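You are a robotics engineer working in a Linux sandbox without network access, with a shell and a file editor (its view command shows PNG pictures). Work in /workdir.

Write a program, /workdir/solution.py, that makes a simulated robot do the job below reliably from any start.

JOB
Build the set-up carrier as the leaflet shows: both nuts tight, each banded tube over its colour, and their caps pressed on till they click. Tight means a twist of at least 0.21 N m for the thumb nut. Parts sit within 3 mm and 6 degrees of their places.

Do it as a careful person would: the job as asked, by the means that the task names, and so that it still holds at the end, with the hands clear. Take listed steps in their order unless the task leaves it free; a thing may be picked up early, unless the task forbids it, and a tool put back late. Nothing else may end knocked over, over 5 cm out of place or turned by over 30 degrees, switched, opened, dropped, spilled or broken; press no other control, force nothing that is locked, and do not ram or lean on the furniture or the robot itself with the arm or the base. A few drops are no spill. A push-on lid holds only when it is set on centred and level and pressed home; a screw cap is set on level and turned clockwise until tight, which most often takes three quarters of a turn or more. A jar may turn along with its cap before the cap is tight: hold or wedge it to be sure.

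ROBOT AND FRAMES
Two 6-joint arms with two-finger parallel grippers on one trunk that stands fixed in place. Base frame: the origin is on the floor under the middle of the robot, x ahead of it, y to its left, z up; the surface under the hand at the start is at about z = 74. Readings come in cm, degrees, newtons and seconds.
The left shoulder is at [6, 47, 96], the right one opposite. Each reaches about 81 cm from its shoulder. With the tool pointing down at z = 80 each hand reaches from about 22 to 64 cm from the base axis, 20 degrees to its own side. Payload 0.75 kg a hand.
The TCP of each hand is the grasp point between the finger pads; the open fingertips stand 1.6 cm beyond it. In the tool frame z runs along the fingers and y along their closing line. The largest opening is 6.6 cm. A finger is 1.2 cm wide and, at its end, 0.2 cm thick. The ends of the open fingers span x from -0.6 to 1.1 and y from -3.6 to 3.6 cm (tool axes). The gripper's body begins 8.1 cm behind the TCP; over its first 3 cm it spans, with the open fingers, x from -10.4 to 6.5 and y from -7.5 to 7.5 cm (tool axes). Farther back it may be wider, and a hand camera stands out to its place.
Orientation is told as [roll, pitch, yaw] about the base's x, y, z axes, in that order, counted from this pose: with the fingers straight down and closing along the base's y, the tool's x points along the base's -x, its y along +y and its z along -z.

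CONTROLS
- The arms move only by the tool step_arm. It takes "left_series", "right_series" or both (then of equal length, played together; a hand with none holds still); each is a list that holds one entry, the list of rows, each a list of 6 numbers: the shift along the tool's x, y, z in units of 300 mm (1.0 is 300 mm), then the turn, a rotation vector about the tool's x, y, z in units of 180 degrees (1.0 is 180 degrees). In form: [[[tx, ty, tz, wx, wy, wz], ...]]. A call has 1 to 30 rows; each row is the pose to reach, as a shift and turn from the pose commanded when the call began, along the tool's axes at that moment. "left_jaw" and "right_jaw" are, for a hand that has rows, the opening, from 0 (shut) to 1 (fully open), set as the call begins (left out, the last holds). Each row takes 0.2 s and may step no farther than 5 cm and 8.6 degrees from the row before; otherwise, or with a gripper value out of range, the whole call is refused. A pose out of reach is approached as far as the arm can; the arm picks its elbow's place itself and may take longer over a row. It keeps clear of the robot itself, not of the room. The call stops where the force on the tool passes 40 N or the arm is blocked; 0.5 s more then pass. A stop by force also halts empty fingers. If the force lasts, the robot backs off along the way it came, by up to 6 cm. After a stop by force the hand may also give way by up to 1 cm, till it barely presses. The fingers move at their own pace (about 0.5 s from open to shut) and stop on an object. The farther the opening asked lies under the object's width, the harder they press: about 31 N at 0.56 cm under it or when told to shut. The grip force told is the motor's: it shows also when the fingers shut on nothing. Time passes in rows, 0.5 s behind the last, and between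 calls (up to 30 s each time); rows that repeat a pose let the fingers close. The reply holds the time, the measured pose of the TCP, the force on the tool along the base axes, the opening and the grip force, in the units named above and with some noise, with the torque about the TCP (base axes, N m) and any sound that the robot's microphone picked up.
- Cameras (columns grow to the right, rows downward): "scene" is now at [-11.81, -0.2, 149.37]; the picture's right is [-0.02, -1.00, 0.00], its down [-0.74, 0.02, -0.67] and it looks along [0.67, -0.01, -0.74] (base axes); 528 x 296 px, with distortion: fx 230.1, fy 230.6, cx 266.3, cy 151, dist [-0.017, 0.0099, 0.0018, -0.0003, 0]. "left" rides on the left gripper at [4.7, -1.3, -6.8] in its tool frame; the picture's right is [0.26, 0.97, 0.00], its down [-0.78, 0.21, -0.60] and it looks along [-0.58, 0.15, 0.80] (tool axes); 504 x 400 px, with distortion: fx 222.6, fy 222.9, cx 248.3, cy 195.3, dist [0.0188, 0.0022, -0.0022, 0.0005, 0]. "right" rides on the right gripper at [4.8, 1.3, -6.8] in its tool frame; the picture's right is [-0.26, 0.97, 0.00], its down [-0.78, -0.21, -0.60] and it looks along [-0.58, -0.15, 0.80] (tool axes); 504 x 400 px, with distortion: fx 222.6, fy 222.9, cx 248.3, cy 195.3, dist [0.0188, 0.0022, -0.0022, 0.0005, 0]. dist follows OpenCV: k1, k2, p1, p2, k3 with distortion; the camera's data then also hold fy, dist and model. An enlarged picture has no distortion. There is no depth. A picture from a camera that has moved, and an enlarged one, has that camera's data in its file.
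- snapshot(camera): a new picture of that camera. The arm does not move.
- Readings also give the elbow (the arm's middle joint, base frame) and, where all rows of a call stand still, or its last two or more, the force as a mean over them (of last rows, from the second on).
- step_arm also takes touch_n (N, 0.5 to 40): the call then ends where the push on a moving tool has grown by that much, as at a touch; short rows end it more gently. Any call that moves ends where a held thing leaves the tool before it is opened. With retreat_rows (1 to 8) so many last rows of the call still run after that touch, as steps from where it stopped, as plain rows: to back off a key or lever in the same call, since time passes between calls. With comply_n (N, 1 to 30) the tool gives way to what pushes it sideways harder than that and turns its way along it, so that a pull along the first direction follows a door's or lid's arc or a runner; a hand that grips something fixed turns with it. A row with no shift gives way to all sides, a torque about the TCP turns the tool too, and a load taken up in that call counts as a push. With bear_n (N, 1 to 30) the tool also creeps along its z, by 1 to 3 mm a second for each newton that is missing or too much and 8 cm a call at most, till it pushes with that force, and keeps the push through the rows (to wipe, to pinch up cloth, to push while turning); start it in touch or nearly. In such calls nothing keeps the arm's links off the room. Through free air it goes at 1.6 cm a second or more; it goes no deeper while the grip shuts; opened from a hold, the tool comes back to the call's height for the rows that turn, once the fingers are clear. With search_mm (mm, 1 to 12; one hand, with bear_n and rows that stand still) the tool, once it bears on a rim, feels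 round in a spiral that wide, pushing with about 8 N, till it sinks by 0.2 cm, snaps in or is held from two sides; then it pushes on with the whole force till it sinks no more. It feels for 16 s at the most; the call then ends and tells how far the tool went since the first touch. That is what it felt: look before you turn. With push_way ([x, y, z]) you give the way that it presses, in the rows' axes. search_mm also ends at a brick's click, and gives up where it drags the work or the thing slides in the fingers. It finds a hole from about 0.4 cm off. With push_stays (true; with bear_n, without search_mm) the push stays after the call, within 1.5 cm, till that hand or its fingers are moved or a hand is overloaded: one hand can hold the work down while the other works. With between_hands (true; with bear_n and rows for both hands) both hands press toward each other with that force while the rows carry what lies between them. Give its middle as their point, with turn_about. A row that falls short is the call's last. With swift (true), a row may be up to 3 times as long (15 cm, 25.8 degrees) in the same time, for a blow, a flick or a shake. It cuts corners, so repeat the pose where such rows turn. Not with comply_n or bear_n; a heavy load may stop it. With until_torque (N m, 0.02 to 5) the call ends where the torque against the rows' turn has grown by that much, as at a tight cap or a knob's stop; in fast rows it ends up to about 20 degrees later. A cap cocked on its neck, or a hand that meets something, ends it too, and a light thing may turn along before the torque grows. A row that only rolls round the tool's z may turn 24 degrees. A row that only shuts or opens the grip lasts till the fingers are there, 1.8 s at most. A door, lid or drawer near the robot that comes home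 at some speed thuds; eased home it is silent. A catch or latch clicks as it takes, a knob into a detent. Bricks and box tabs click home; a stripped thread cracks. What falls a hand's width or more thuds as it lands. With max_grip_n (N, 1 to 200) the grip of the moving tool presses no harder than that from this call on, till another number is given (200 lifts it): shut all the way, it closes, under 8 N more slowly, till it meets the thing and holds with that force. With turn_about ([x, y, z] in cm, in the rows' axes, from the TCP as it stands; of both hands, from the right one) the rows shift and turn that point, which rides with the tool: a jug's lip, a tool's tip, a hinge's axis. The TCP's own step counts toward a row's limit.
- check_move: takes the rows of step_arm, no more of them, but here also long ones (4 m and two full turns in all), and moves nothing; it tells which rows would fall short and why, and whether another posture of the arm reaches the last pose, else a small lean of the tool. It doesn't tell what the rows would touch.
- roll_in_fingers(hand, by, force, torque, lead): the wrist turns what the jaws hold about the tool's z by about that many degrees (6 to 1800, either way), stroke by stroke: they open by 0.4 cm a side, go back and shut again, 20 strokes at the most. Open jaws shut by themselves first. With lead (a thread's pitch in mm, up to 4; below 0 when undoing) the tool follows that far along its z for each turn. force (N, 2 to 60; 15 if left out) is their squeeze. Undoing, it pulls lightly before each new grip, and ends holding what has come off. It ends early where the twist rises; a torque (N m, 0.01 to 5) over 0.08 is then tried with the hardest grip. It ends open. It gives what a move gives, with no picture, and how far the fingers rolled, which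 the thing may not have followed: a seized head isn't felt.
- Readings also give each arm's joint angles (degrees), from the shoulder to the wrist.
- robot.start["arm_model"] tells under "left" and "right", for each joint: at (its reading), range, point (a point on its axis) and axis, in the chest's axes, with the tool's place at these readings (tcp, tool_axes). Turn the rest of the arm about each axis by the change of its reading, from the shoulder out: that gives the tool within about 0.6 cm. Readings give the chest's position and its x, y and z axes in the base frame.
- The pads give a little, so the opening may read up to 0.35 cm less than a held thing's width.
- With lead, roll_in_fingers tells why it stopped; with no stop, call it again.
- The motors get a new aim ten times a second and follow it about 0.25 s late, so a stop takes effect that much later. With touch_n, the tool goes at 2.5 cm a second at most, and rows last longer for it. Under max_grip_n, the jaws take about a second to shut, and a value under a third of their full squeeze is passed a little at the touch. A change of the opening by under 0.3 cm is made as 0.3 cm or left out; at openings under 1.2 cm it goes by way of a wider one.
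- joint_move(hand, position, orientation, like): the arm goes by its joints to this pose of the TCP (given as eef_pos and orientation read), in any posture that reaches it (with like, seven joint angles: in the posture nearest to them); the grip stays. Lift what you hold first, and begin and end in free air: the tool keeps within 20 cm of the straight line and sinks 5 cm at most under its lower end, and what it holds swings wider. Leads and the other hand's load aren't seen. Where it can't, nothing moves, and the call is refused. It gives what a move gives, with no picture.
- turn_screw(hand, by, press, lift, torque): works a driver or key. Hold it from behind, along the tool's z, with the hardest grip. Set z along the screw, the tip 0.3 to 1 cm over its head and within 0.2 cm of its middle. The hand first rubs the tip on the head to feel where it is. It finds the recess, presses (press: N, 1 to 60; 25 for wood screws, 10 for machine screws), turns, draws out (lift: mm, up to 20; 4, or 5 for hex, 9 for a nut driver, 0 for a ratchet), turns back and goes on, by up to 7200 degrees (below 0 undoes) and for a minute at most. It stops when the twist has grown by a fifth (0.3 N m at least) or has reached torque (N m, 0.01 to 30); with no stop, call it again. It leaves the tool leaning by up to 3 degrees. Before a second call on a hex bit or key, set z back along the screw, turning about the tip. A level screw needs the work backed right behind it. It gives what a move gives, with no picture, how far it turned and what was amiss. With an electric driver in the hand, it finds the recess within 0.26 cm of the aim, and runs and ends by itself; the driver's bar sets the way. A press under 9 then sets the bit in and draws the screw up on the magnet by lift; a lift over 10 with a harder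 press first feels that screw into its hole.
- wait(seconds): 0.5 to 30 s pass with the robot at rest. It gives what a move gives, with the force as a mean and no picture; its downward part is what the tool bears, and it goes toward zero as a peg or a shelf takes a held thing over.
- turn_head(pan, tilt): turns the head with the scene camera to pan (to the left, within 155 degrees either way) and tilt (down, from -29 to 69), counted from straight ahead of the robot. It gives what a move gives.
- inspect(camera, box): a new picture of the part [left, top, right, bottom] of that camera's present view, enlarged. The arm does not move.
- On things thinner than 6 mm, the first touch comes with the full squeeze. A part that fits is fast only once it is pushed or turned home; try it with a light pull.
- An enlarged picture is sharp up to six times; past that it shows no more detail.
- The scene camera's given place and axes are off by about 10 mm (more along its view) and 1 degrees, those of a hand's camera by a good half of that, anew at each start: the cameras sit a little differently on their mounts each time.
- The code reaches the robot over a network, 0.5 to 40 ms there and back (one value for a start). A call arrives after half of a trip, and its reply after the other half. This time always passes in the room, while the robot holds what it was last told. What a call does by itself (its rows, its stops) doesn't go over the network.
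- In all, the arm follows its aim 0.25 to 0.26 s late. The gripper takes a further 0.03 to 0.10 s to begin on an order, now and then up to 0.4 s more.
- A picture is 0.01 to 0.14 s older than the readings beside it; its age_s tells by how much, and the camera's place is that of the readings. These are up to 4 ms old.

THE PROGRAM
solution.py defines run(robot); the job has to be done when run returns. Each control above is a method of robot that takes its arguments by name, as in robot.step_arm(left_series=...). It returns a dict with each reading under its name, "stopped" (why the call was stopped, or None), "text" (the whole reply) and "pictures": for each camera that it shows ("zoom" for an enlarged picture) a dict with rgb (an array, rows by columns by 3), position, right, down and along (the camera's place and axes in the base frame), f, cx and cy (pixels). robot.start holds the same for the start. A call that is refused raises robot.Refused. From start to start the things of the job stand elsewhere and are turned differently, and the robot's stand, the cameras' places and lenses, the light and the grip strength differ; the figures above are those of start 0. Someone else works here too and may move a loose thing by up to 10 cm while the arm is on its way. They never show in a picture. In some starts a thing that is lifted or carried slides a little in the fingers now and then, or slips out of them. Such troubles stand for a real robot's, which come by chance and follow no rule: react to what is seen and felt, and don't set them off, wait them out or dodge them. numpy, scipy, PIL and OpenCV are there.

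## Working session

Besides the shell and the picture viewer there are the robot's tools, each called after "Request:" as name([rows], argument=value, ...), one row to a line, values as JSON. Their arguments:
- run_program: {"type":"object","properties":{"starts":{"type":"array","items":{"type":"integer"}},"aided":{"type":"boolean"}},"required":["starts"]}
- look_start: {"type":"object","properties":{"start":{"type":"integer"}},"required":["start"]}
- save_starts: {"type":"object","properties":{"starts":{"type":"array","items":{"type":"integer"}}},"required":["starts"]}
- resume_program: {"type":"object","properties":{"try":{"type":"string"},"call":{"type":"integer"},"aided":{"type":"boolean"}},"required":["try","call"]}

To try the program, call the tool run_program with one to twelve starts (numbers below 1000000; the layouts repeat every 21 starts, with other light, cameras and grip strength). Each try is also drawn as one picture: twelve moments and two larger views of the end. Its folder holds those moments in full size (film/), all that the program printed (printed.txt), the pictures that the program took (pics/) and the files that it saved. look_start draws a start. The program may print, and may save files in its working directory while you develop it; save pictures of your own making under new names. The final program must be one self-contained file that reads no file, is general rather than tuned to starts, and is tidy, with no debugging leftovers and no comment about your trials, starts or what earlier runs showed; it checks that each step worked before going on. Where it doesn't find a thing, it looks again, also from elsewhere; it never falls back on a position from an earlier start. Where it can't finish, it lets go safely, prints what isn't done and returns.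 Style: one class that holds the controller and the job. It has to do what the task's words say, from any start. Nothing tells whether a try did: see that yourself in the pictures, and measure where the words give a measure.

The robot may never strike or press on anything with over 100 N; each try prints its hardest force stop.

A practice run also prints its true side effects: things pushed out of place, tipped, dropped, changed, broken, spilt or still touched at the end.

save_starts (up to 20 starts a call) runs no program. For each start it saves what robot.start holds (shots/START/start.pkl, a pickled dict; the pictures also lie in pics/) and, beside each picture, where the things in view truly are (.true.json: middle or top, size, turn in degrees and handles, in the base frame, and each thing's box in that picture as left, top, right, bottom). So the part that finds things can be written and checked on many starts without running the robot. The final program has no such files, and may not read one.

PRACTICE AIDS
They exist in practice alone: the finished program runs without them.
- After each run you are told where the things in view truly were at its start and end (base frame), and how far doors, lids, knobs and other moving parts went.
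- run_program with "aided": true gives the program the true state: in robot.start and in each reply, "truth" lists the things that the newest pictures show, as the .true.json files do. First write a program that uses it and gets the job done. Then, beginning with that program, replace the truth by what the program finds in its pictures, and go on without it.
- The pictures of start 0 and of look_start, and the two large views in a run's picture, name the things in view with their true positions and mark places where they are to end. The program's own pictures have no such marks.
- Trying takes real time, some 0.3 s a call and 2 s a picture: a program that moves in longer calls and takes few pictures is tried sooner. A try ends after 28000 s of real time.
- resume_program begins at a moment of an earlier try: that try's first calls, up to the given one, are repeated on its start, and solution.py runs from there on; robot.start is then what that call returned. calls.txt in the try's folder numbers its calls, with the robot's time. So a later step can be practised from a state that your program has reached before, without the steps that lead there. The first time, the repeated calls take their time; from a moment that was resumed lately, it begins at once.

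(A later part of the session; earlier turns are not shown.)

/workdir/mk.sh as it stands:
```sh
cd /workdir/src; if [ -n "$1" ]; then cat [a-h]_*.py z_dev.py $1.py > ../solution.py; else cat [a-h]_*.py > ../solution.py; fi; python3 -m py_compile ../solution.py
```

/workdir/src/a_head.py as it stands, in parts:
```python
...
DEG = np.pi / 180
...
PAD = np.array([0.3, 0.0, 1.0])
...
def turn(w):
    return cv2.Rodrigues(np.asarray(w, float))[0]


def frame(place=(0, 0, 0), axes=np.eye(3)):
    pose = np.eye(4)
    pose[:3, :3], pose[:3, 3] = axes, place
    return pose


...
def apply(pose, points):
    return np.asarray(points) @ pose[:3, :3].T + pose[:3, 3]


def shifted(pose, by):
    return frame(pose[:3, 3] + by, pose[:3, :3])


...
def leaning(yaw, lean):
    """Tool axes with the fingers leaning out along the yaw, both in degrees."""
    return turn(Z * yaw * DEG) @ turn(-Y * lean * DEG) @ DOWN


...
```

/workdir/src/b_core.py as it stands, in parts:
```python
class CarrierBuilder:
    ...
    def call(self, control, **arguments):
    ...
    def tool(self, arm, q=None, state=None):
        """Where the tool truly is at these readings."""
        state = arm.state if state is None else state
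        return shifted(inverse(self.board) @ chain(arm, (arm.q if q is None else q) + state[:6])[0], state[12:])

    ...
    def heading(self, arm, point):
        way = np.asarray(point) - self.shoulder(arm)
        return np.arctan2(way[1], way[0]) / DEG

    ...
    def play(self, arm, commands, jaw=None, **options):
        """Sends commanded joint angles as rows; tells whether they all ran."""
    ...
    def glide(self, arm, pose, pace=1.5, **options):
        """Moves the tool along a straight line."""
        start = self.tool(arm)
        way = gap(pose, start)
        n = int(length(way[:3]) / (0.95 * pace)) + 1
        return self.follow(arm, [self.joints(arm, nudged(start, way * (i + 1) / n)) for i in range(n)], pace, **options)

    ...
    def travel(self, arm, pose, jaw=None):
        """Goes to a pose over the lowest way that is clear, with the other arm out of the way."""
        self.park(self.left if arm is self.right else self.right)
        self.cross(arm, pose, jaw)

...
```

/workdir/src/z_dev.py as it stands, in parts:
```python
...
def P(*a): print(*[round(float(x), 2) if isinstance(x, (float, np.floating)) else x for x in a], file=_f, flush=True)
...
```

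```bash
cd /workdir && cat runs/018_start4/out.txt | cut -c1-400
```

```text
 plan tube [ -1.5 -23.5   0. ] ax[0. 0.] t0 -> right yaw26 lean29 roll0 z7.20 st41.6 | yaw46 lean29 roll0 z10.00 st58.8 [0.  3.1 2.8] True 1.89 0.22
  confirm 263 True 0.79 [ -1.47 -23.52  -0.  ] ax[-0.   0.1] t0 top [ -1.48 -23.49  11.  ] ERR [ 0.02 -0.   -0.  ] true t0
 plan tube [ -1.5 -23.5   0. ] ax[0.1 0. ] t0 -> right yaw26 lean29 roll0 z7.20 st41.6 | yaw46 lean29 roll0 z10.00 st58.8 [0.  3.1 2.8] True 1.88 0.23
  look 268 r 0.59/131 [ -1.7 -23.5   8.1] d [-0.   -0.02  0.03] [-0.03 -0.06  0.04]
  grip 268 True 0.71 0.71 o 2.4 in [ 3.61 -0.08  7.31] d [-0.15 -0.08  0.12] [ 1.11  0.46 -0.59] sp [0.02 0.01 0.01] [ -1.35 -23.39   0.  ] ax[-1.1 -0.5] t1 ERR [0.05 0.06 0.  ] true t0
True
  look 271 r 0.69/299 [-0.5  3.  16.6] d [-0.32 -0.12 -0.3 ] [-0.13  0.18 -0.18]
  grip 271 True 0.74 0.74 o 2.4 in [ 3.63 -0.09  7.3 ] d [ 0.02 -0.01 -0.01] [-0.1   0.04  0.05] sp [0.01 0.01 0.01] [-0.4   3.03  8.42] ax[0.5 0.5] t1 ERR [ 0.04  0.07 -0.08] true t1
  settle 276 True 5 [-0.4  -0.07  0.72] -> [-0.03 -0.08 -0.32] [ 0.23 -0.21  0.08]
  look 277 r 0.65/278 [-0.1  3.  15.7] d [0.08 0.09 0.17] [ 0.08 -0.26 -0.11]
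  grip 277 True 0.73 0.73 o 2.4 in [ 3.62 -0.06  7.32] d [-0.01  0.03  0.02] [ 0.04 -0.23 -0.02] sp [0.01 0.01 0.01] [0.08 3.15 7.55] ax[-0.3 -0.5] t1 ERR [-0.05  0.    0.04] true t0
  grip 281 True 0.69 0.69 o 2.4 in [ 3.67 -0.07  7.3 ] d [ 0.04 -0.   -0.02] [-0.28  0.05  0.15] sp [0.01 0.01 0.01] [-0.02  3.01  7.37] ax[0.2 0.4] t0 ERR [-0.    0.05  0.07] true t1
  lower (-0.02 0.08 4.01|-2) (-0.00 0.03 3.45|-2) (-0.03 0.04 2.76|-3) (0.10 0.06 2.48|-2) (0.15 0.12 2.41|-0) (0.04 -0.02 1.77|-2) (0.06 0.01 1.38|-2) (-0.01 -0.03 0.92|-3) (0.04 0.04 0.79|-2) (-0.00 0.04 0.60|-2) (-0.01 -0.02 0.27|-3) (-0.01 -0.02 0.07|-1) (0.07 0.08 -0.21|2) (0.11 0.10 -0.21|7) (0.05 0.04 -0.22|5) (0.09 0.07 -0.21|5) (0.05 0.04 -0.22|5) (0.13 0.12 -0.21|4) (0.03 0.05 -0.17|-2)
   end 300 t 503.2 [-0.25  2.88 10.79] F [15.4 14.9 -1.7] [0.04, -0.06, 0.05] o 2.4 29.9 [0.03 3.15 2.63] ax[-1.  -1.1] t1
above -0.17
  grip 301 True 0.66 0.66 o 2.4 in [3.62 0.03 7.3 ] d [-0.04  0.09  0.  ] [ 0.24 -0.83 -0.13] sp [0.02 0.02 0.01] [0.02 3.22 2.61] ax[-0.6 -1.8] t2 ERR [0.06 0.04 0.01] true t1
 SEATED 305 tube True [-0.05  3.02  2.55] ax[0.1 0.3] t0 0.73 0.73 ERR [ 0.06  0.05 -0.05] true t0
[{'name': 'blue-banded master tube', 'centre': [53.9, 2.0, 83.0], 'size': [2.5, 2.4, 11.0], 'yaw': -69.0, 'tilt': 0, 'foot_top_z': [77.5, 88.5]}, {'name': 'white-banded master tube', 'centre': [60.5, -24.5, 80.4], 'size': [2.5, 2.4, 11.0], 'yaw': -90.0, 'tilt': 0, 'foot_top_z': [74.9, 85.9]}, {'name': 'green-banded master tube', 'centre': [52.5, -31.5, 80.4], 'size': [2.5, 2.4, 11.0], 'yaw': -90.0
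SAVED 305
 plan cap [-20.94   2.58  -0.  ] ax[-0.  0.] t0 -> left yaw-74 lean29 roll0 z1.05 st43.6 | yaw-43 lean29 roll0 z13.48 st57.1 [-0.05  3.02 12.43] True 4.13 0.44
 plan cap [ 12.16 -13.25  -0.9 ] ax[0. 0.] t0 -> None 0.22
 plan cap [-21.62 -35.91  -1.02] ax[-15.3 -17.6] t24 -> right yaw-130 lean10 roll0 z-0.06 st30.8 | yaw45 lean34 roll0 z13.48 st57.8 [-0.05  3.02 12.43] True 6.9 0.26
 plan cap [-21.29  -5.09  -1.  ] ax[-30.9   3.2] t33 -> None 0.33
 plan cap [-20.94   2.58  -0.  ] ax[-0.  0.] t0 -> left yaw-74 lean29 roll0 z1.05 st43.6 | yaw-43 lean29 roll0 z13.48 st57.1 [-0.05  3.02 12.43] True 4.13 0.43
  loose cap 1 [-20.9    2.58  -0.  ] ax[ 0. -0.] t0 flat 0.77 0.63 ERR [-0.   -0.02 -0.  ] true t0
 plan cap [-20.9    2.58  -0.  ] ax[ 0. -0.] t0 -> left yaw-74 lean29 roll-0 z1.05 st43.6 | yaw-43 lean29 roll0 z13.48 st57.1 [-0.05  3.02 12.43] True 4.13 0.44
  grip 314 True 0.83 0.7 o 2.59 in [0.61 0.01 1.75] d [-0.15  0.01 -0.09] [-0.56  0.92  0.32] sp [0.02 0.04 0.03] [-20.86   2.49   0.15] ax[ 1.2 -0.4] t1 ERR [ 0.05 -0.11 -0.05] true t1
True
  grip 317 True 0.82 0.72 o 2.59 in [0.63 0.01 1.74] d [ 0.02 -0.01 -0.01] [ 0.04  0.26 -0.02] sp [0.04 0.03 0.03] [-0.03  3.27 15.29] ax[0.4 0.2] t0 ERR [-0.02 -0.03 -0.01] true t1
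  confirm 317 True 0.69 [-0.03  3.06  2.63] ax[-0.2  0.3] t0 top [-0.08  3.11 13.63] ERR [0.05 0.08 0.03] true t0
  grip 322 True 0.84 0.73 o 2.59 in [ 0.64 -0.    1.72] d [ 0.01 -0.01 -0.01] [-0.01  0.06  0.01] sp [0.04 0.03 0.03] [-0.08  3.04 14.  ] ax[0.1 0.8] t1 ERR [ 0.02  0.05 -0.  ] true t2
  confirm 322 True 0.71 [-0.04  3.08  2.63] ax[-0.1  0.1] t0 top [-0.06  3.1  13.63] ERR [0.05 0.09 0.03] true t0
  lower (0.00 -0.08 1.02|2) (0.00 -0.09 0.70|2) (0.02 -0.07 0.35|4) (0.19 -0.15 0.32|6) (0.02 -0.01 0.33|1) (-0.03 0.03 0.31|4)
   end 328 t 540.4 [-0.34  3.32 14.55] F [-6.1  7.   4.4] [-0.02, -0.03, 0.04] o 2.59 30.4 [-0.09  3.13 12.74] ax[-0.5  0.8] t1
above 0.31
  grip 329 True 0.83 0.74 o 2.59 in [ 0.65 -0.    1.71] d [ 0.01 -0.   -0.01] [-0.01  0.07  0.01] sp [0.04 0.03 0.03] [-0.07  3.16 12.75] ax[-0.4  0.9] t1 ERR [0.02 0.07 0.05] true t2
[{'name': 'small red cap', 'centre': [53.9, 2.1, 88.3], 'size': [2.8, 2.8, 1.4], 'yaw': 61.0, 'tilt': 2, 'foot_top_z': [87.6, 89.1]}, {'name': 'small red cap', 'centre': [31.7, -36.8, 75.1], 'size': [2.8, 2.8, 1.4], 'yaw': -63.0, 'tilt': 22, 'foot_top_z': [73.9, 76.4]}, {'name': 'small red cap', 'centre': [31.8, -6.0, 75.3], 'size': [2.8, 2.8, 1.4], 'yaw': -120.0, 'tilt': 29, 'foot_top_z': [73.7, 
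   # 332 step_arm None | heard: snap
  press 337 False (0.10 -0.09 -0.04|11) (0.09 -0.09 -0.06|14) (0.00 -0.04 -0.12|18) (-0.01 -0.02 -0.13|20) (-0.03 0.01 -0.13|22) (-0.02 0.01 -0.14|29) (-0.02 0.00 -0.16|31) (-0.03 -0.01 -0.16|2)
  grip 338 True 0.83 0.74 o 2.59 in [ 0.61 -0.    1.69] d [-0.04  0.   -0.03] [-1.08 -0.33  0.62] sp [0.04 0.03 0.03] [-0.08  3.15 12.63] ax[ 0.5 -0.2] t1 ERR [0.03 0.04 0.03] true t0
[{'name': 'small red cap', 'centre': [53.9, 2.1, 88.2], 'size': [2.8, 2.8, 1.4], 'yaw': 61.0, 'tilt': 0, 'foot_top_z': [87.5, 88.9]}, {'name': 'small red cap', 'centre': [31.7, -36.8, 75.1], 'size': [2.8, 2.8, 1.4], 'yaw': -63.0, 'tilt': 22, 'foot_top_z': [73.9, 76.4]}, {'name': 'small red cap', 'centre': [31.7, -6.0, 75.3], 'size': [2.8, 2.8, 1.4], 'yaw': -120.0, 'tilt': 29, 'foot_top_z': [73.7, 
 SEATED 342 cap True [ 0.07  3.04 12.5 ] ax[ 0.7 -0.4] t1 0.83 0.73 ERR [ 0.18  0.04 -0.1 ] true t0
[{'name': 'small red cap', 'centre': [53.9, 2.0, 88.2], 'size': [2.8, 2.8, 1.4], 'yaw': 61.0, 'tilt': 0, 'foot_top_z': [87.5, 88.9]}, {'name': 'small red cap', 'centre': [31.7, -36.8, 75.1], 'size': [2.8, 2.8, 1.4], 'yaw': -63.0, 'tilt': 22, 'foot_top_z': [73.9, 76.4]}, {'name': 'small red cap', 'centre': [31.7, -6.0, 75.3], 'size': [2.8, 2.8, 1.4], 'yaw': -120.0, 'tilt': 29, 'foot_top_z': [73.7, 
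SAVED 342
 plan tube [ -1.5 -30.5   0. ] ax[0. 0.] t0 -> right yaw18 lean16 roll0 z7.20 st44.1 | yaw37 lean16 roll0 z10.00 st55.6 [ 0.  -9.3  2.8] True 0.41 0.26
  look 345 r 0.68/163 [ -3.4 -31.   15.1] d [-0.3  -0.12 -0.02] [-0.19 -0.01 -0.11]
  confirm 345 True 0.78 [ -1.46 -30.52  -0.  ] ax[0.2 0.3] t0 top [ -1.41 -30.47  11.  ] ERR [ 0.06  0.   -0.  ] true t0
 plan tube [ -1.5 -30.5   0. ] ax[0.4 0.2] t0 -> right yaw18 lean16 roll-0 z7.20 st44.5 | yaw37 lean16 roll0 z10.00 st55.7 [ 0.  -9.3  2.8] True 0.4 0.26
  look 352 r 0.58/109 [ -1.3 -30.5   8.4] d [-0.    0.    0.06] [-0.01  0.03 -0.01]
  grip 352 True 0.65 0.65 o 2.37 in [ 2.38 -0.02  8.01] d [-0.04 -0.02  0.06] [ 0.43  0.12 -0.12] sp [0.02 0.01 0.01] [ -1.44 -30.54   0.01] ax[ 0.1 -0. ] t0 ERR [ 0.07 -0.04  0.01] true t0
True
  look 355 r 0.55/363 [ 0.2 -9.4 17.3] d [0.01 0.02 0.04] [ 0.08 -0.02 -0.04]
  grip 355 True 0.75 0.75 o 2.37 in [2.32 0.01 8.02] d [-0.06  0.03  0.  ] [ 0.49 -0.31 -0.13] sp [0.01 0.01 0.01] [ 0.05 -9.43  8.96] ax[ 0.1 -0.6] t1 ERR [-0.05 -0.08  0.06] true t1
  settle 360 True 5 [ 0.05 -0.13  1.26] -> [-0.05 -0.07 -0.14] [-0.09  0.19 -0.12]
  look 361 r 0.57/379 [ 0.1 -9.2 15.9] d [0.04 0.02 0.01] [ 0.08 -0.07 -0.02]
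  grip 361 True 0.73 0.73 o 2.37 in [2.33 0.02 8.  ] d [ 0.01  0.01 -0.02] [-0.02 -0.12  0.01] sp [0.01 0.01 0.01] [-0.02 -9.33  7.59] ax[ 0.2 -0.1] t0 ERR [-0.   -0.04  0.09] true t1
  lower (0.22 0.13 4.39|2) (0.10 -0.01 3.81|-2) (0.07 0.10 3.26|2) (0.05 0.01 2.63|2) (0.06 0.00 2.21|3) (0.07 0.01 1.66|1) (0.03 -0.01 1.02|2) (0.01 -0.01 0.55|3) (0.03 0.01 -0.03|2) (0.05 0.03 -0.14|5) (0.12 0.08 -0.13|6) (0.17 0.12 -0.13|7) (0.23 0.17 -0.14|9) (0.14 0.13 -0.13|0) (0.12 0.11 -0.13|2)
   end 376 t 592.4 [ 0.02 -9.23 11.  ] F [4.7 3.4 1.7] [0.13, -0.22, -0.09] o 2.37 29.9 [ 0.12 -9.19  2.67] ax[-1.5 -1.1] t2
above -0.13
  grip 377 True 0.7 0.7 o 2.37 in [2.57 0.01 7.92] d [ 0.23 -0.01 -0.08] [-1.72  0.08  0.49] sp [0.02 0.01 0.01] [-0.11 -9.41  2.66] ax[-0.   0.1] t0 ERR [-0.01  0.01  0.06] true t0
 SEATED 381 tube True [-0.1  -9.39  2.63] ax[0.3 0. ] t0 0.75 0.75 ERR [0.03 0.01 0.03] true t0
[{'name': 'blue-banded master tube', 'centre': [53.9, 2.0, 83.0], 'size': [2.5, 2.4, 11.0], 'yaw': -69.0, 'tilt': 0, 'foot_top_z': [77.5, 88.5]}, {'name': 'white-banded master tube', 'centre': [60.5, -24.5, 80.4], 'size': [2.5, 2.4, 11.0], 'yaw': -90.0, 'tilt': 0, 'foot_top_z': [74.9, 85.9]}, {'name': 'green-banded master tube', 'centre': [53.9, -10.4, 83.0], 'size': [2.5, 2.4, 11.0], 'yaw': -71.0
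SAVED 381
 plan cap [ 12.16 -13.25  -0.9 ] ax[0. 0.] t0 -> None 0.25
 plan cap [-21.62 -35.91  -1.02] ax[-15.3 -17.6] t24 -> right yaw-130 lean-1 roll0 z-0.06 st27.5 | yaw37 lean23 roll0 z13.52 st53.7 [-0.1  -9.39 12.47] True 6.16 0.29
 plan cap [-21.29  -5.09  -1.  ] ax[-30.9   3.2] t33 -> None 0.34
 plan cap [-21.62 -35.91  -1.02] ax[-15.3 -17.6] t24 -> right yaw-130 lean-1 roll0 z-0.06 st27.5 | yaw37 lean23 roll0 z13.52 st53.7 [-0.1  -9.39 12.47] True 6.16 0.28
  look 383 r 0.56/43 [-22.2 -36.3   7.8] d [-0.07  0.03  0.01] [ 0.01  0.15 -0.16]
  loose cap 1 [-22.05 -35.35  -0.49] ax[-16.9 -14.3] t23 TILTED 0.84 0.73 ERR [ 0.04  0.27 -0.04] true t22
  look 386 r 0.49/200 [-22.7 -36.6   6.9] d [-0.06 -0.12 -0.13] [-0.   -0.14 -0.34]
  look 388 r 0.56/39 [-23.2 -35.1   7. ] d [-0.01 -0.02 -0.01] [-0.02  0.03  0.02]
  loose cap 3 [-22.   -35.29  -0.36] ax[-16.7 -16.1] t24 TILTED 0.78 0.63 ERR [0.1  0.32 0.08] true t22
 plan cap [-22.   -35.29  -0.36] ax[-16.7 -16.1] t24 -> right yaw-130 lean-1 roll3 z0.42 st27.0 | yaw37 lean23 roll0 z13.32 st53.6 [-0.1  -9.39 12.47] True 3.65 0.3
  look 396 r 0.55/36 [-22.5 -35.7   1.3] d [ 0.03  0.   -0.01] [ 0.01 -0.02  0.05]
  grip 396 True 0.8 0.65 o 2.64 in [ 0.54 -0.03  1.85] d [-0.07 -0.03  0.13] [ 1.04 -0.94 -0.42] sp [0.02 0.02 0.04] [-22.09 -35.34  -0.53] ax[-16.9 -14.6] t23 ERR [ 0.    0.28 -0.18] true t22
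True
  look 400 r 0.65/360 [-0.1 -9.6 17.3] d [-0.    0.06  0.15] [ 0.19 -0.13  0.1 ]
  grip 400 True 0.77 0.69 o 2.64 in [ 0.53 -0.03  1.89] d [-0.01 -0.    0.03] [ 0.29 -0.26 -0.11] sp [0.03 0.02 0.03] [ 0.14 -9.52 15.32] ax[-0.1 -0.6] t1 ERR [ 0.04 -0.03  0.02] true t2
  confirm 400 True 0.7 [-0.07 -9.37  2.67] ax[ 0.1 -0.1] t0 top [-0.06 -9.4  13.67] ERR [0.03 0.02 0.07] true t0
  grip 404 True 0.79 0.69 o 2.64 in [ 0.54 -0.03  1.88] d [ 0.01  0.   -0.01] [-0.01 -0.08  0.01] sp [0.03 0.02 0.03] [ 0.03 -9.44 14.16] ax[ 0.3 -0.4] t1 ERR [0.04 0.06 0.06] true t1
  confirm 404 True 0.7 [-0.11 -9.4   2.67] ax[0.2 0.1] t0 top [-0.07 -9.38 13.67] ERR [0.01 0.01 0.07] true t0
  lower (0.10 -0.22 1.18|3) (0.23 0.02 1.18|6) (0.29 0.07 1.18|10) (0.05 -0.08 1.18|1)
   end 408 t 647.1 [-0.24 -9.52 15.59] F [9.8 6.5 1.4] [-0.08, -0.03, 0.04] o 2.64 30.0 [-0.02 -9.46 13.65] ax[-0.8 -0.3] t1
above 1.18
  grip 409 True 0.78 0.69 o 2.64 in [ 0.55 -0.03  1.87] d [ 0.01  0.   -0.01] [-0.08  0.01  0.03] sp [0.03 0.02 0.02] [-0.   -9.5  13.66] ax[-0.8 -0.2] t1 ERR [ 0.09 -0.    0.06] true t2
[{'name': 'small red cap', 'centre': [53.9, 2.0, 88.2], 'size': [2.8, 2.8, 1.4], 'yaw': 61.0, 'tilt': 0, 'foot_top_z': [87.5, 88.9]}, {'name': 'small red cap', 'centre': [53.9, -10.5, 89.2], 'size': [2.8, 2.8, 1.4], 'yaw': 102.0, 'tilt': 2, 'foot_top_z': [88.5, 90.0]}, {'name': 'small red cap', 'centre': [31.7, -6.0, 75.3], 'size': [2.8, 2.8, 1.4], 'yaw': -120.0, 'tilt': 29, 'foot_top_z': [73.7, 7
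  press 419 False (-0.21 0.04 -0.03|5) (-0.33 -0.01 -0.06|5) (-0.44 -0.16 -0.41|9) (-0.43 -0.13 -0.56|13) (-0.49 -0.17 -0.66|15) (-0.52 -0.21 -0.68|18) (-0.52 -0.21 -0.70|24) (-0.52 -0.22 -0.76|28) (-0.61 -0.29 -0.84|27) (-0.56 -0.12 -0.46|-3)
  grip 420 True 0.81 0.68 o 2.59 in [-0.01 -0.04  1.75] d [-0.56 -0.01 -0.12] [32.95 -0.76 -2.65] sp [0.02 0.01 0.02] [-0.22 -9.34 13.45] ax[-24.5 -19.5] t33 ERR [ 0.08  0.02 -0.07] true t35
[{'name': 'small red cap', 'centre': [53.9, 2.0, 88.2], 'size': [2.8, 2.8, 1.4], 'yaw': 61.0, 'tilt': 0, 'foot_top_z': [87.5, 88.9]}, {'name': 'small red cap', 'centre': [53.4, -10.6, 89.0], 'size': [2.8, 2.8, 1.4], 'yaw': 114.0, 'tilt': 35, 'foot_top_z': [87.5, 90.6]}, {'name': 'small red cap', 'centre': [31.7, -6.0, 75.3], 'size': [2.8, 2.8, 1.4], 'yaw': -120.0, 'tilt': 29, 'foot_top_z': [73.7, 
 SEATED 424 cap False [-0.03 -9.25 12.51] ax[-1.2 -0.3] t1 0.06 0.11 ERR [  0.06 -12.25  -0.09] true t0
[{'name': 'small red cap', 'centre': [53.9, 2.0, 88.2], 'size': [2.8, 2.8, 1.4], 'yaw': 61.0, 'tilt': 0, 'foot_top_z': [87.5, 88.9]}, {'name': 'small red cap', 'centre': [45.8, -11.0, 76.3], 'size': [2.8, 2.8, 1.4], 'yaw': -78.0, 'tilt': 90, 'foot_top_z': [74.4, 78.1]}, {'name': 'small red cap', 'centre': [31.7, -6.0, 75.3], 'size': [2.8, 2.8, 1.4], 'yaw': -120.0, 'tilt': 29, 'foot_top_z': [73.7, 
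SAVED 424
real 643.27 cpu 17.56 calls 424
```

```bash
cd /workdir && cat > src/x8.py <<'EOF'
RESUME=['014_start4/state258.pkl']
def main(d):
    a=d.left
    d.call('wait',seconds=0.5)
    d.glide(a,shifted(d.tool(a),Z*4))
    pt=np.array([0,3.1,15.]); d.travel(a,frame(pt,leaning(d.heading(a,pt),29)))
    q0=a.q; c0=a.command.copy(); p0=apply(d.tool(a),PAD); Rh=turn(Z*d.heading(a,pt)*DEG)
    def sh(t): P(t,'c',(a.command-c0)/DEG,'q',(a.q-q0)/DEG,'tip',(apply(d.tool(a),PAD)-p0)@Rh)
    for i in range(6): d.play(a,[a.command]); sh('hold')
    for i in range(2): d.call('wait',seconds=2); sh('wait')
    for j,st,n in ((0,0.05,12),(1,0.2,14),(2,0.1,10),(4,0.08,8)):
        for s in (1,-1):
            for i in range(n): d.play(a,[a.command+np.eye(6)[j]*st*s*DEG]); sh(j)
EOF
sh mk.sh x8
```

```text
(no output)
```

Request:
resume_program(try="014_start4", call=258)

```text
start 4: the program ran to its end; ended at 534 s after 99 calls; force stops 0; side effects: none; picture: runs/019_start4/film.png
truly, at the start (base frame, cm): short yellow cup middle [67.7, 30.5, 77.2], turned -95.0 degrees; short yellow cup middle [60.0, 30.0, 77.6], turned -90.0 degrees; short yellow cup middle [64.5, -5.1, 77.6], turned -76.0 degrees; short yellow cup middle [45.1, 32.7, 77.6], turned 103.0 degrees; keeper plate middle [40.5, -1.0, 76.6], turned -90.0 degrees; blue-banded master tube middle [52.5, -24.5, 80.4], turned -90.0 degrees; white-banded master tube middle [60.5, -24.5, 80.4], turned -90.0 degrees; green-banded master tube middle [52.5, -31.5, 80.4], turned -90.0 degrees; orange-banded master tube middle [60.5, -31.5, 80.4], turned -90.0 degrees; thumb nut middle [35.0, 28.3, 75.7], turned 61.0 degrees; thumb nut middle [52.2, 24.0, 75.7], turned 51.0 degrees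; small red cap middle [33.1, 1.6, 75.6], turned 29.0 degrees; small red cap middle [31.8, -36.8, 75.2], turned -65.0 degrees; small red cap middle [31.8, -6.0, 75.3], turned -120.0 degrees; small red cap middle [65.2, -14.1, 75.6], turned -84.0 degrees; black hose plug middle [60.6, -63.1, 74.7], turned -90.0 degrees
truly, at the end (base frame, cm): short yellow cup middle [54.0, -4.1, 79.4], turned -109.0 degrees; short yellow cup middle [54.0, 2.1, 79.4], turned -116.0 degrees; short yellow cup middle [54.0, -10.3, 79.4], turned -89.0 degrees; short yellow cup middle [54.0, 8.3, 79.4], turned 84.0 degrees; keeper plate middle [54.0, -1.1, 77.8], turned -90.0 degrees; blue-banded master tube middle [52.5, -24.5, 80.4], turned -90.0 degrees; white-banded master tube middle [60.5, -24.5, 80.4], turned -90.0 degrees; green-banded master tube middle [52.5, -31.5, 80.4], turned -90.0 degrees; orange-banded master tube middle [60.5, -31.5, 80.4], turned -90.0 degrees; thumb nut middle [35.0, 28.3, 75.7], turned 61.0 degrees; thumb nut middle [54.0, 14.5, 78.9], turned 176.0 degrees; small red cap middle [33.1, 1.6, 75.6], turned 29.0 degrees; small red cap middle [31.7, -36.8, 75.1], turned -64.0 degrees; small red cap middle [31.8, -6.0, 75.3], turned -120.0 degrees; small red cap middle [65.2, -14.1, 75.6], turned -84.0 degrees; set-up carrier middle [54.0, -1.0, 77.4], turned -90.0 degrees
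```

```bash
cd /workdir && cat runs/019_start4/out.txt | sed 's/  */ /g' | awk '{print}' | cut -c1-200 | sed -E 's/c \[[^]]*\] //' | head -100
```

```text
hold q [ 0.01 -0.03 0.03 -0. -0. 0.01] tip [-0.01 -0.01 0.01]
hold q [ 0.01 -0.03 0.02 -0. 0.01 0.01] tip [-0.01 -0.01 0.02]
hold q [ 0.02 -0.04 -0. -0.01 0.04 0.02] tip [-0.01 -0.02 0.04]
hold q [ 0.02 -0.04 -0.02 -0.01 0.06 0.02] tip [-0.01 -0.02 0.05]
hold q [ 0.03 -0.12 0.09 -0.02 0.03 0.03] tip [-0.03 -0.03 0.07]
hold q [ 0.04 -0.15 0.1 -0.02 0.04 0.04] tip [-0.04 -0.04 0.09]
wait q [ 0.05 -0.07 -0.09 -0.02 0.15 0.05] tip [-0.01 -0.05 0.11]
wait q [ 0.06 -0.18 0.06 -0.03 0.02 0.07] tip [-0.01 -0.06 0.16]
0 q [ 0.07 -0.24 0.18 -0.03 -0.04 0.09] tip [-0.03 -0.07 0.16]
0 q [ 0.07 -0.25 0.17 -0.03 -0.02 0.08] tip [-0.03 -0.07 0.17]
0 q [ 0.05 -0.25 0.13 0.04 0.03 0.11] tip [-0.03 -0.07 0.19]
0 q [ 0.08 -0.3 0.28 0.09 -0.06 0.2 ] tip [-0.05 -0.12 0.16]
0 q [ 0.24 -0.27 0.17 -0. 0.03 0.39] tip [-0.04 -0.28 0.19]
0 q [ 0.26 -0.3 0.2 -0.02 0.02 0.42] tip [-0.05 -0.3 0.2 ]
0 q [ 0.42 -0.3 0.22 -0.11 0.02 0.61] tip [-0.06 -0.46 0.2 ]
0 q [ 0.45 -0.36 0.46 -0.13 -0.36 0.67] tip [-0.02 -0.49 0.16]
0 q [ 0.41 -0.34 0.4 0.02 -0.32 0.55] tip [-0.01 -0.48 0.17]
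0 q [ 0.46 -0.29 0.52 -0.01 -0.39 0.61] tip [-0.04 -0.52 0.04]
0 q [ 0.59 -0.31 0.61 0.02 -0.46 0.53] tip [-0.05 -0.69 0.02]
0 q [ 0.63 -0.39 0.75 -0.12 -0.62 0.66] tip [-0.05 -0.69 0.04]
0 q [ 0.63 -0.39 0.75 -0.12 -0.62 0.66] tip [-0.05 -0.69 0.04]
0 q [ 0.64 -0.37 0.7 -0.13 -0.59 0.66] tip [-0.04 -0.7 0.05]
0 q [ 0.64 -0.4 0.71 -0.13 -0.57 0.67] tip [-0.05 -0.71 0.07]
0 q [ 0.6 -0.35 0.52 0.02 -0.43 0.54] tip [-0.02 -0.7 0.12]
0 q [ 0.65 -0.45 0.79 -0.08 -0.61 0.57] tip [-0.06 -0.73 0.08]
0 q [ 0.6 -0.46 0.77 0.13 -0.58 0.31] tip [-0.06 -0.74 0.1 ]
0 q [ 0.61 -0.49 0.81 0.19 -0.59 0.19] tip [-0.07 -0.76 0.11]
0 q [ 0.55 -0.5 0.79 0.23 -0.57 0.12] tip [-0.06 -0.7 0.12]
0 q [ 0.5 -0.52 0.79 0.06 -0.36 0.07] tip [-0.13 -0.59 0.12]
0 q [ 0.49 -0.48 0.68 -0.31 -0.11 0.26] tip [-0.17 -0.48 0.1 ]
0 q [ 0.49 -0.49 0.68 -0.3 -0.19 0.26] tip [-0.14 -0.48 0.13]
0 q [ 0.48 -0.56 0.79 -0.3 -0.24 0.26] tip [-0.16 -0.47 0.14]
1 q [ 0.47 -0.61 0.79 -0.17 0.04 0.33] tip [-0.25 -0.49 0.16]
1 q [ 0.48 -0.6 0.74 -0.16 -0.23 0.35] tip [-0.14 -0.51 0.22]
1 q [ 0.47 -0.52 0.58 -0.14 -0.55 0.35] tip [ 0.01 -0.5 0.29]
1 q [ 0.44 -0.59 0.69 -0.15 0. 0.29] tip [-0.2 -0.47 0.2 ]
1 q [ 0.45 -0.56 0.63 -0.26 -0.46 0.4 ] tip [-0.03 -0.44 0.29]
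1 q [ 0.45 -0.55 0.65 -0.14 0.02 0.47] tip [-0.19 -0.47 0.18]
1 q [ 0.44 -0.56 0.76 -0.14 -0.18 0.47] tip [-0.17 -0.47 0.15]
1 q [ 0.39 -0.53 1. -0.05 -0.86 0.32] tip [-0.05 -0.43 0.06]
1 q [ 0.34 -0.09 0.84 0.01 -0.43 0.3 ] tip [-0.18 -0.4 -0.4 ]
1 q [ 0.33 -0.07 0.82 0.02 -0.52 0.3 ] tip [-0.14 -0.39 -0.39]
1 q [ 0.32 0.39 0.82 0.1 -0.08 0.19] tip [-0.35 -0.4 -1. ]
1 q [ 0.3 0.36 1.1 0.12 -0.54 0.19] tip [-0.31 -0.38 -1.08]
1 q [0.3 0.99 0.61 0.03 0.12 0.28] tip [-0.42 -0.35 -1.58]
1 q [ 0.32 1.16 0.28 -0.1 0.29 0.37] tip [-0.36 -0.34 -1.57]
1 q [ 0.31 1.14 0.33 -0.1 0.25 0.36] tip [-0.37 -0.33 -1.58]
1 q [ 0.32 1.07 0.5 -0.09 -0.25 0.4 ] tip [-0.27 -0.34 -1.54]
1 q [0.27 1.12 0.41 0.05 0.09 0.25] tip [-0.35 -0.32 -1.59]
1 q [0.28 1.13 0.08 0.05 0.61 0.23] tip [-0.39 -0.34 -1.46]
1 q [ 0.25 1.09 0.19 0.08 -0.05 0.23] tip [-0.21 -0.32 -1.38]
1 q [0.26 1.05 0.25 0.08 0.02 0.23] tip [-0.25 -0.32 -1.39]
1 q [ 0.26 1.1 0.65 0.06 -0.43 0.27] tip [-0.27 -0.32 -1.65]
1 q [ 0.27 0.99 0.82 0.04 -0.18 0.26] tip [-0.4 -0.32 -1.67]
1 q [ 0.26 0.87 0.8 0.06 -0.24 0.26] tip [-0.36 -0.32 -1.51]
1 q [ 0.25 0.75 0.59 0.08 -0.11 0.23] tip [-0.3 -0.31 -1.25]
1 q [ 0.26 0.64 0.56 0.08 -0.08 0.24] tip [-0.28 -0.32 -1.12]
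1 q [ 0.25 0.39 0.61 0.1 -0.18 0.24] tip [-0.24 -0.32 -0.84]
1 q [ 0.24 0.2 0.48 0.13 -0.06 0.21] tip [-0.2 -0.32 -0.55]
1 q [ 0.22 -0.08 0.59 0.15 -0.09 0.19] tip [-0.19 -0.3 -0.3 ]
2 q [ 0.22 -0.09 0.56 0.15 -0.06 0.19] tip [-0.19 -0.31 -0.28]
2 q [ 0.22 -0.14 0.64 0.15 -0.18 0.19] tip [-0.18 -0.3 -0.25]
2 q [ 0.22 -0.11 0.63 0.16 -0.19 0.19] tip [-0.17 -0.3 -0.27]
2 q [ 0.21 -0.2 0.83 0.16 -0.42 0.19] tip [-0.17 -0.29 -0.28]
2 q [ 0.22 -0.51 1.51 0.15 -0.88 0.22] tip [-0.24 -0.3 -0.31]
2 q [ 0.25 -0.45 1.41 0.05 -0.14 0.35] tip [-0.45 -0.3 -0.43]
2 q [ 0.25 -0.46 1.38 0.05 -0.09 0.34] tip [-0.45 -0.3 -0.4 ]
2 q [ 0.26 -0.51 1.5 0.05 -0.36 0.37] tip [-0.41 -0.31 -0.38]
2 q [ 0.26 -0.51 1.46 0.05 -0.43 0.38] tip [-0.37 -0.32 -0.35]
2 q [ 0.25 -0.54 1.68 0.11 -0.62 0.26] tip [-0.39 -0.32 -0.43]
2 q [ 0.25 -0.56 1.72 0.11 -0.63 0.25] tip [-0.4 -0.32 -0.43]
2 q [ 0.25 -0.56 1.71 0.11 -0.62 0.25] tip [-0.4 -0.32 -0.42]
2 q [ 0.25 -0.63 1.83 0.05 -0.47 0.37] tip [-0.49 -0.3 -0.45]
2 q [ 0.25 -0.64 1.81 0.05 -0.44 0.37] tip [-0.49 -0.3 -0.43]
2 q [ 0.25 -0.54 1.31 0.05 0.16 0.33] tip [-0.5 -0.3 -0.31]
2 q [ 0.21 -0.59 1.04 0.09 0.28 0.28] tip [-0.42 -0.28 -0.08]
2 q [ 0.22 -0.62 1.07 -0.22 -0.05 0.23] tip [-0.33 -0.19 -0.02]
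2 q [ 0.22 -0.63 1.05 -0.22 -0.02 0.23] tip [-0.33 -0.19 0. ]
2 q [ 0.22 -0.68 1.14 -0.22 -0.15 0.23] tip [-0.31 -0.19 0.02]
2 q [ 0.23 -0.6 0.69 0.11 0.04 0.31] tip [-0.21 -0.3 0.21]
4 q [ 0.23 -0.65 0.74 0.12 -0.17 0.32] tip [-0.16 -0.3 0.26]
4 q [ 0.21 -0.66 0.8 0.19 -0.42 0.19] tip [-0.1 -0.3 0.27]
4 q [ 0.24 -0.66 0.81 0.1 0.08 0.32] tip [-0.26 -0.31 0.19]
4 q [ 0.25 -0.64 0.72 0.1 0.25 0.32] tip [-0.28 -0.31 0.2 ]
4 q [ 0.24 -0.63 0.65 0.1 0.31 0.31] tip [-0.28 -0.31 0.23]
4 q [ 0.22 -0.68 0.74 0.11 0.17 0.29] tip [-0.26 -0.29 0.25]
4 q [ 0.22 -0.69 0.71 0.12 0.21 0.29] tip [-0.26 -0.29 0.27]
4 q [ 0.18 -0.68 0.38 0.2 0.83 0.26] tip [-0.33 -0.27 0.38]
4 q [ 0.17 -0.66 0.3 0.21 0.9 0.25] tip [-0.33 -0.26 0.41]
4 q [ 0.23 -0.66 0.24 0.12 0.65 0.28] tip [-0.22 -0.3 0.49]
4 q [ 0.23 -0.76 0.43 0.13 0.36 0.29] tip [-0.19 -0.3 0.52]
4 q [ 0.22 -0.75 0.38 0.14 0.39 0.28] tip [-0.19 -0.3 0.53]
4 q [ 0.21 -0.77 0.39 0.14 0.41 0.27] tip [-0.19 -0.29 0.55]
4 q [ 0.21 -0.75 0.32 0.14 0.56 0.25] tip [-0.21 -0.28 0.55]
4 q [ 0.19 -0.79 0.54 0.17 -0.22 0.27] tip [-0.04 -0.27 0.58]
4 q [ 0.19 -0.79 0.54 0.17 -0.22 0.27] tip [-0.04 -0.27 0.58]
real 105.41 cpu 0.86 calls 357
```

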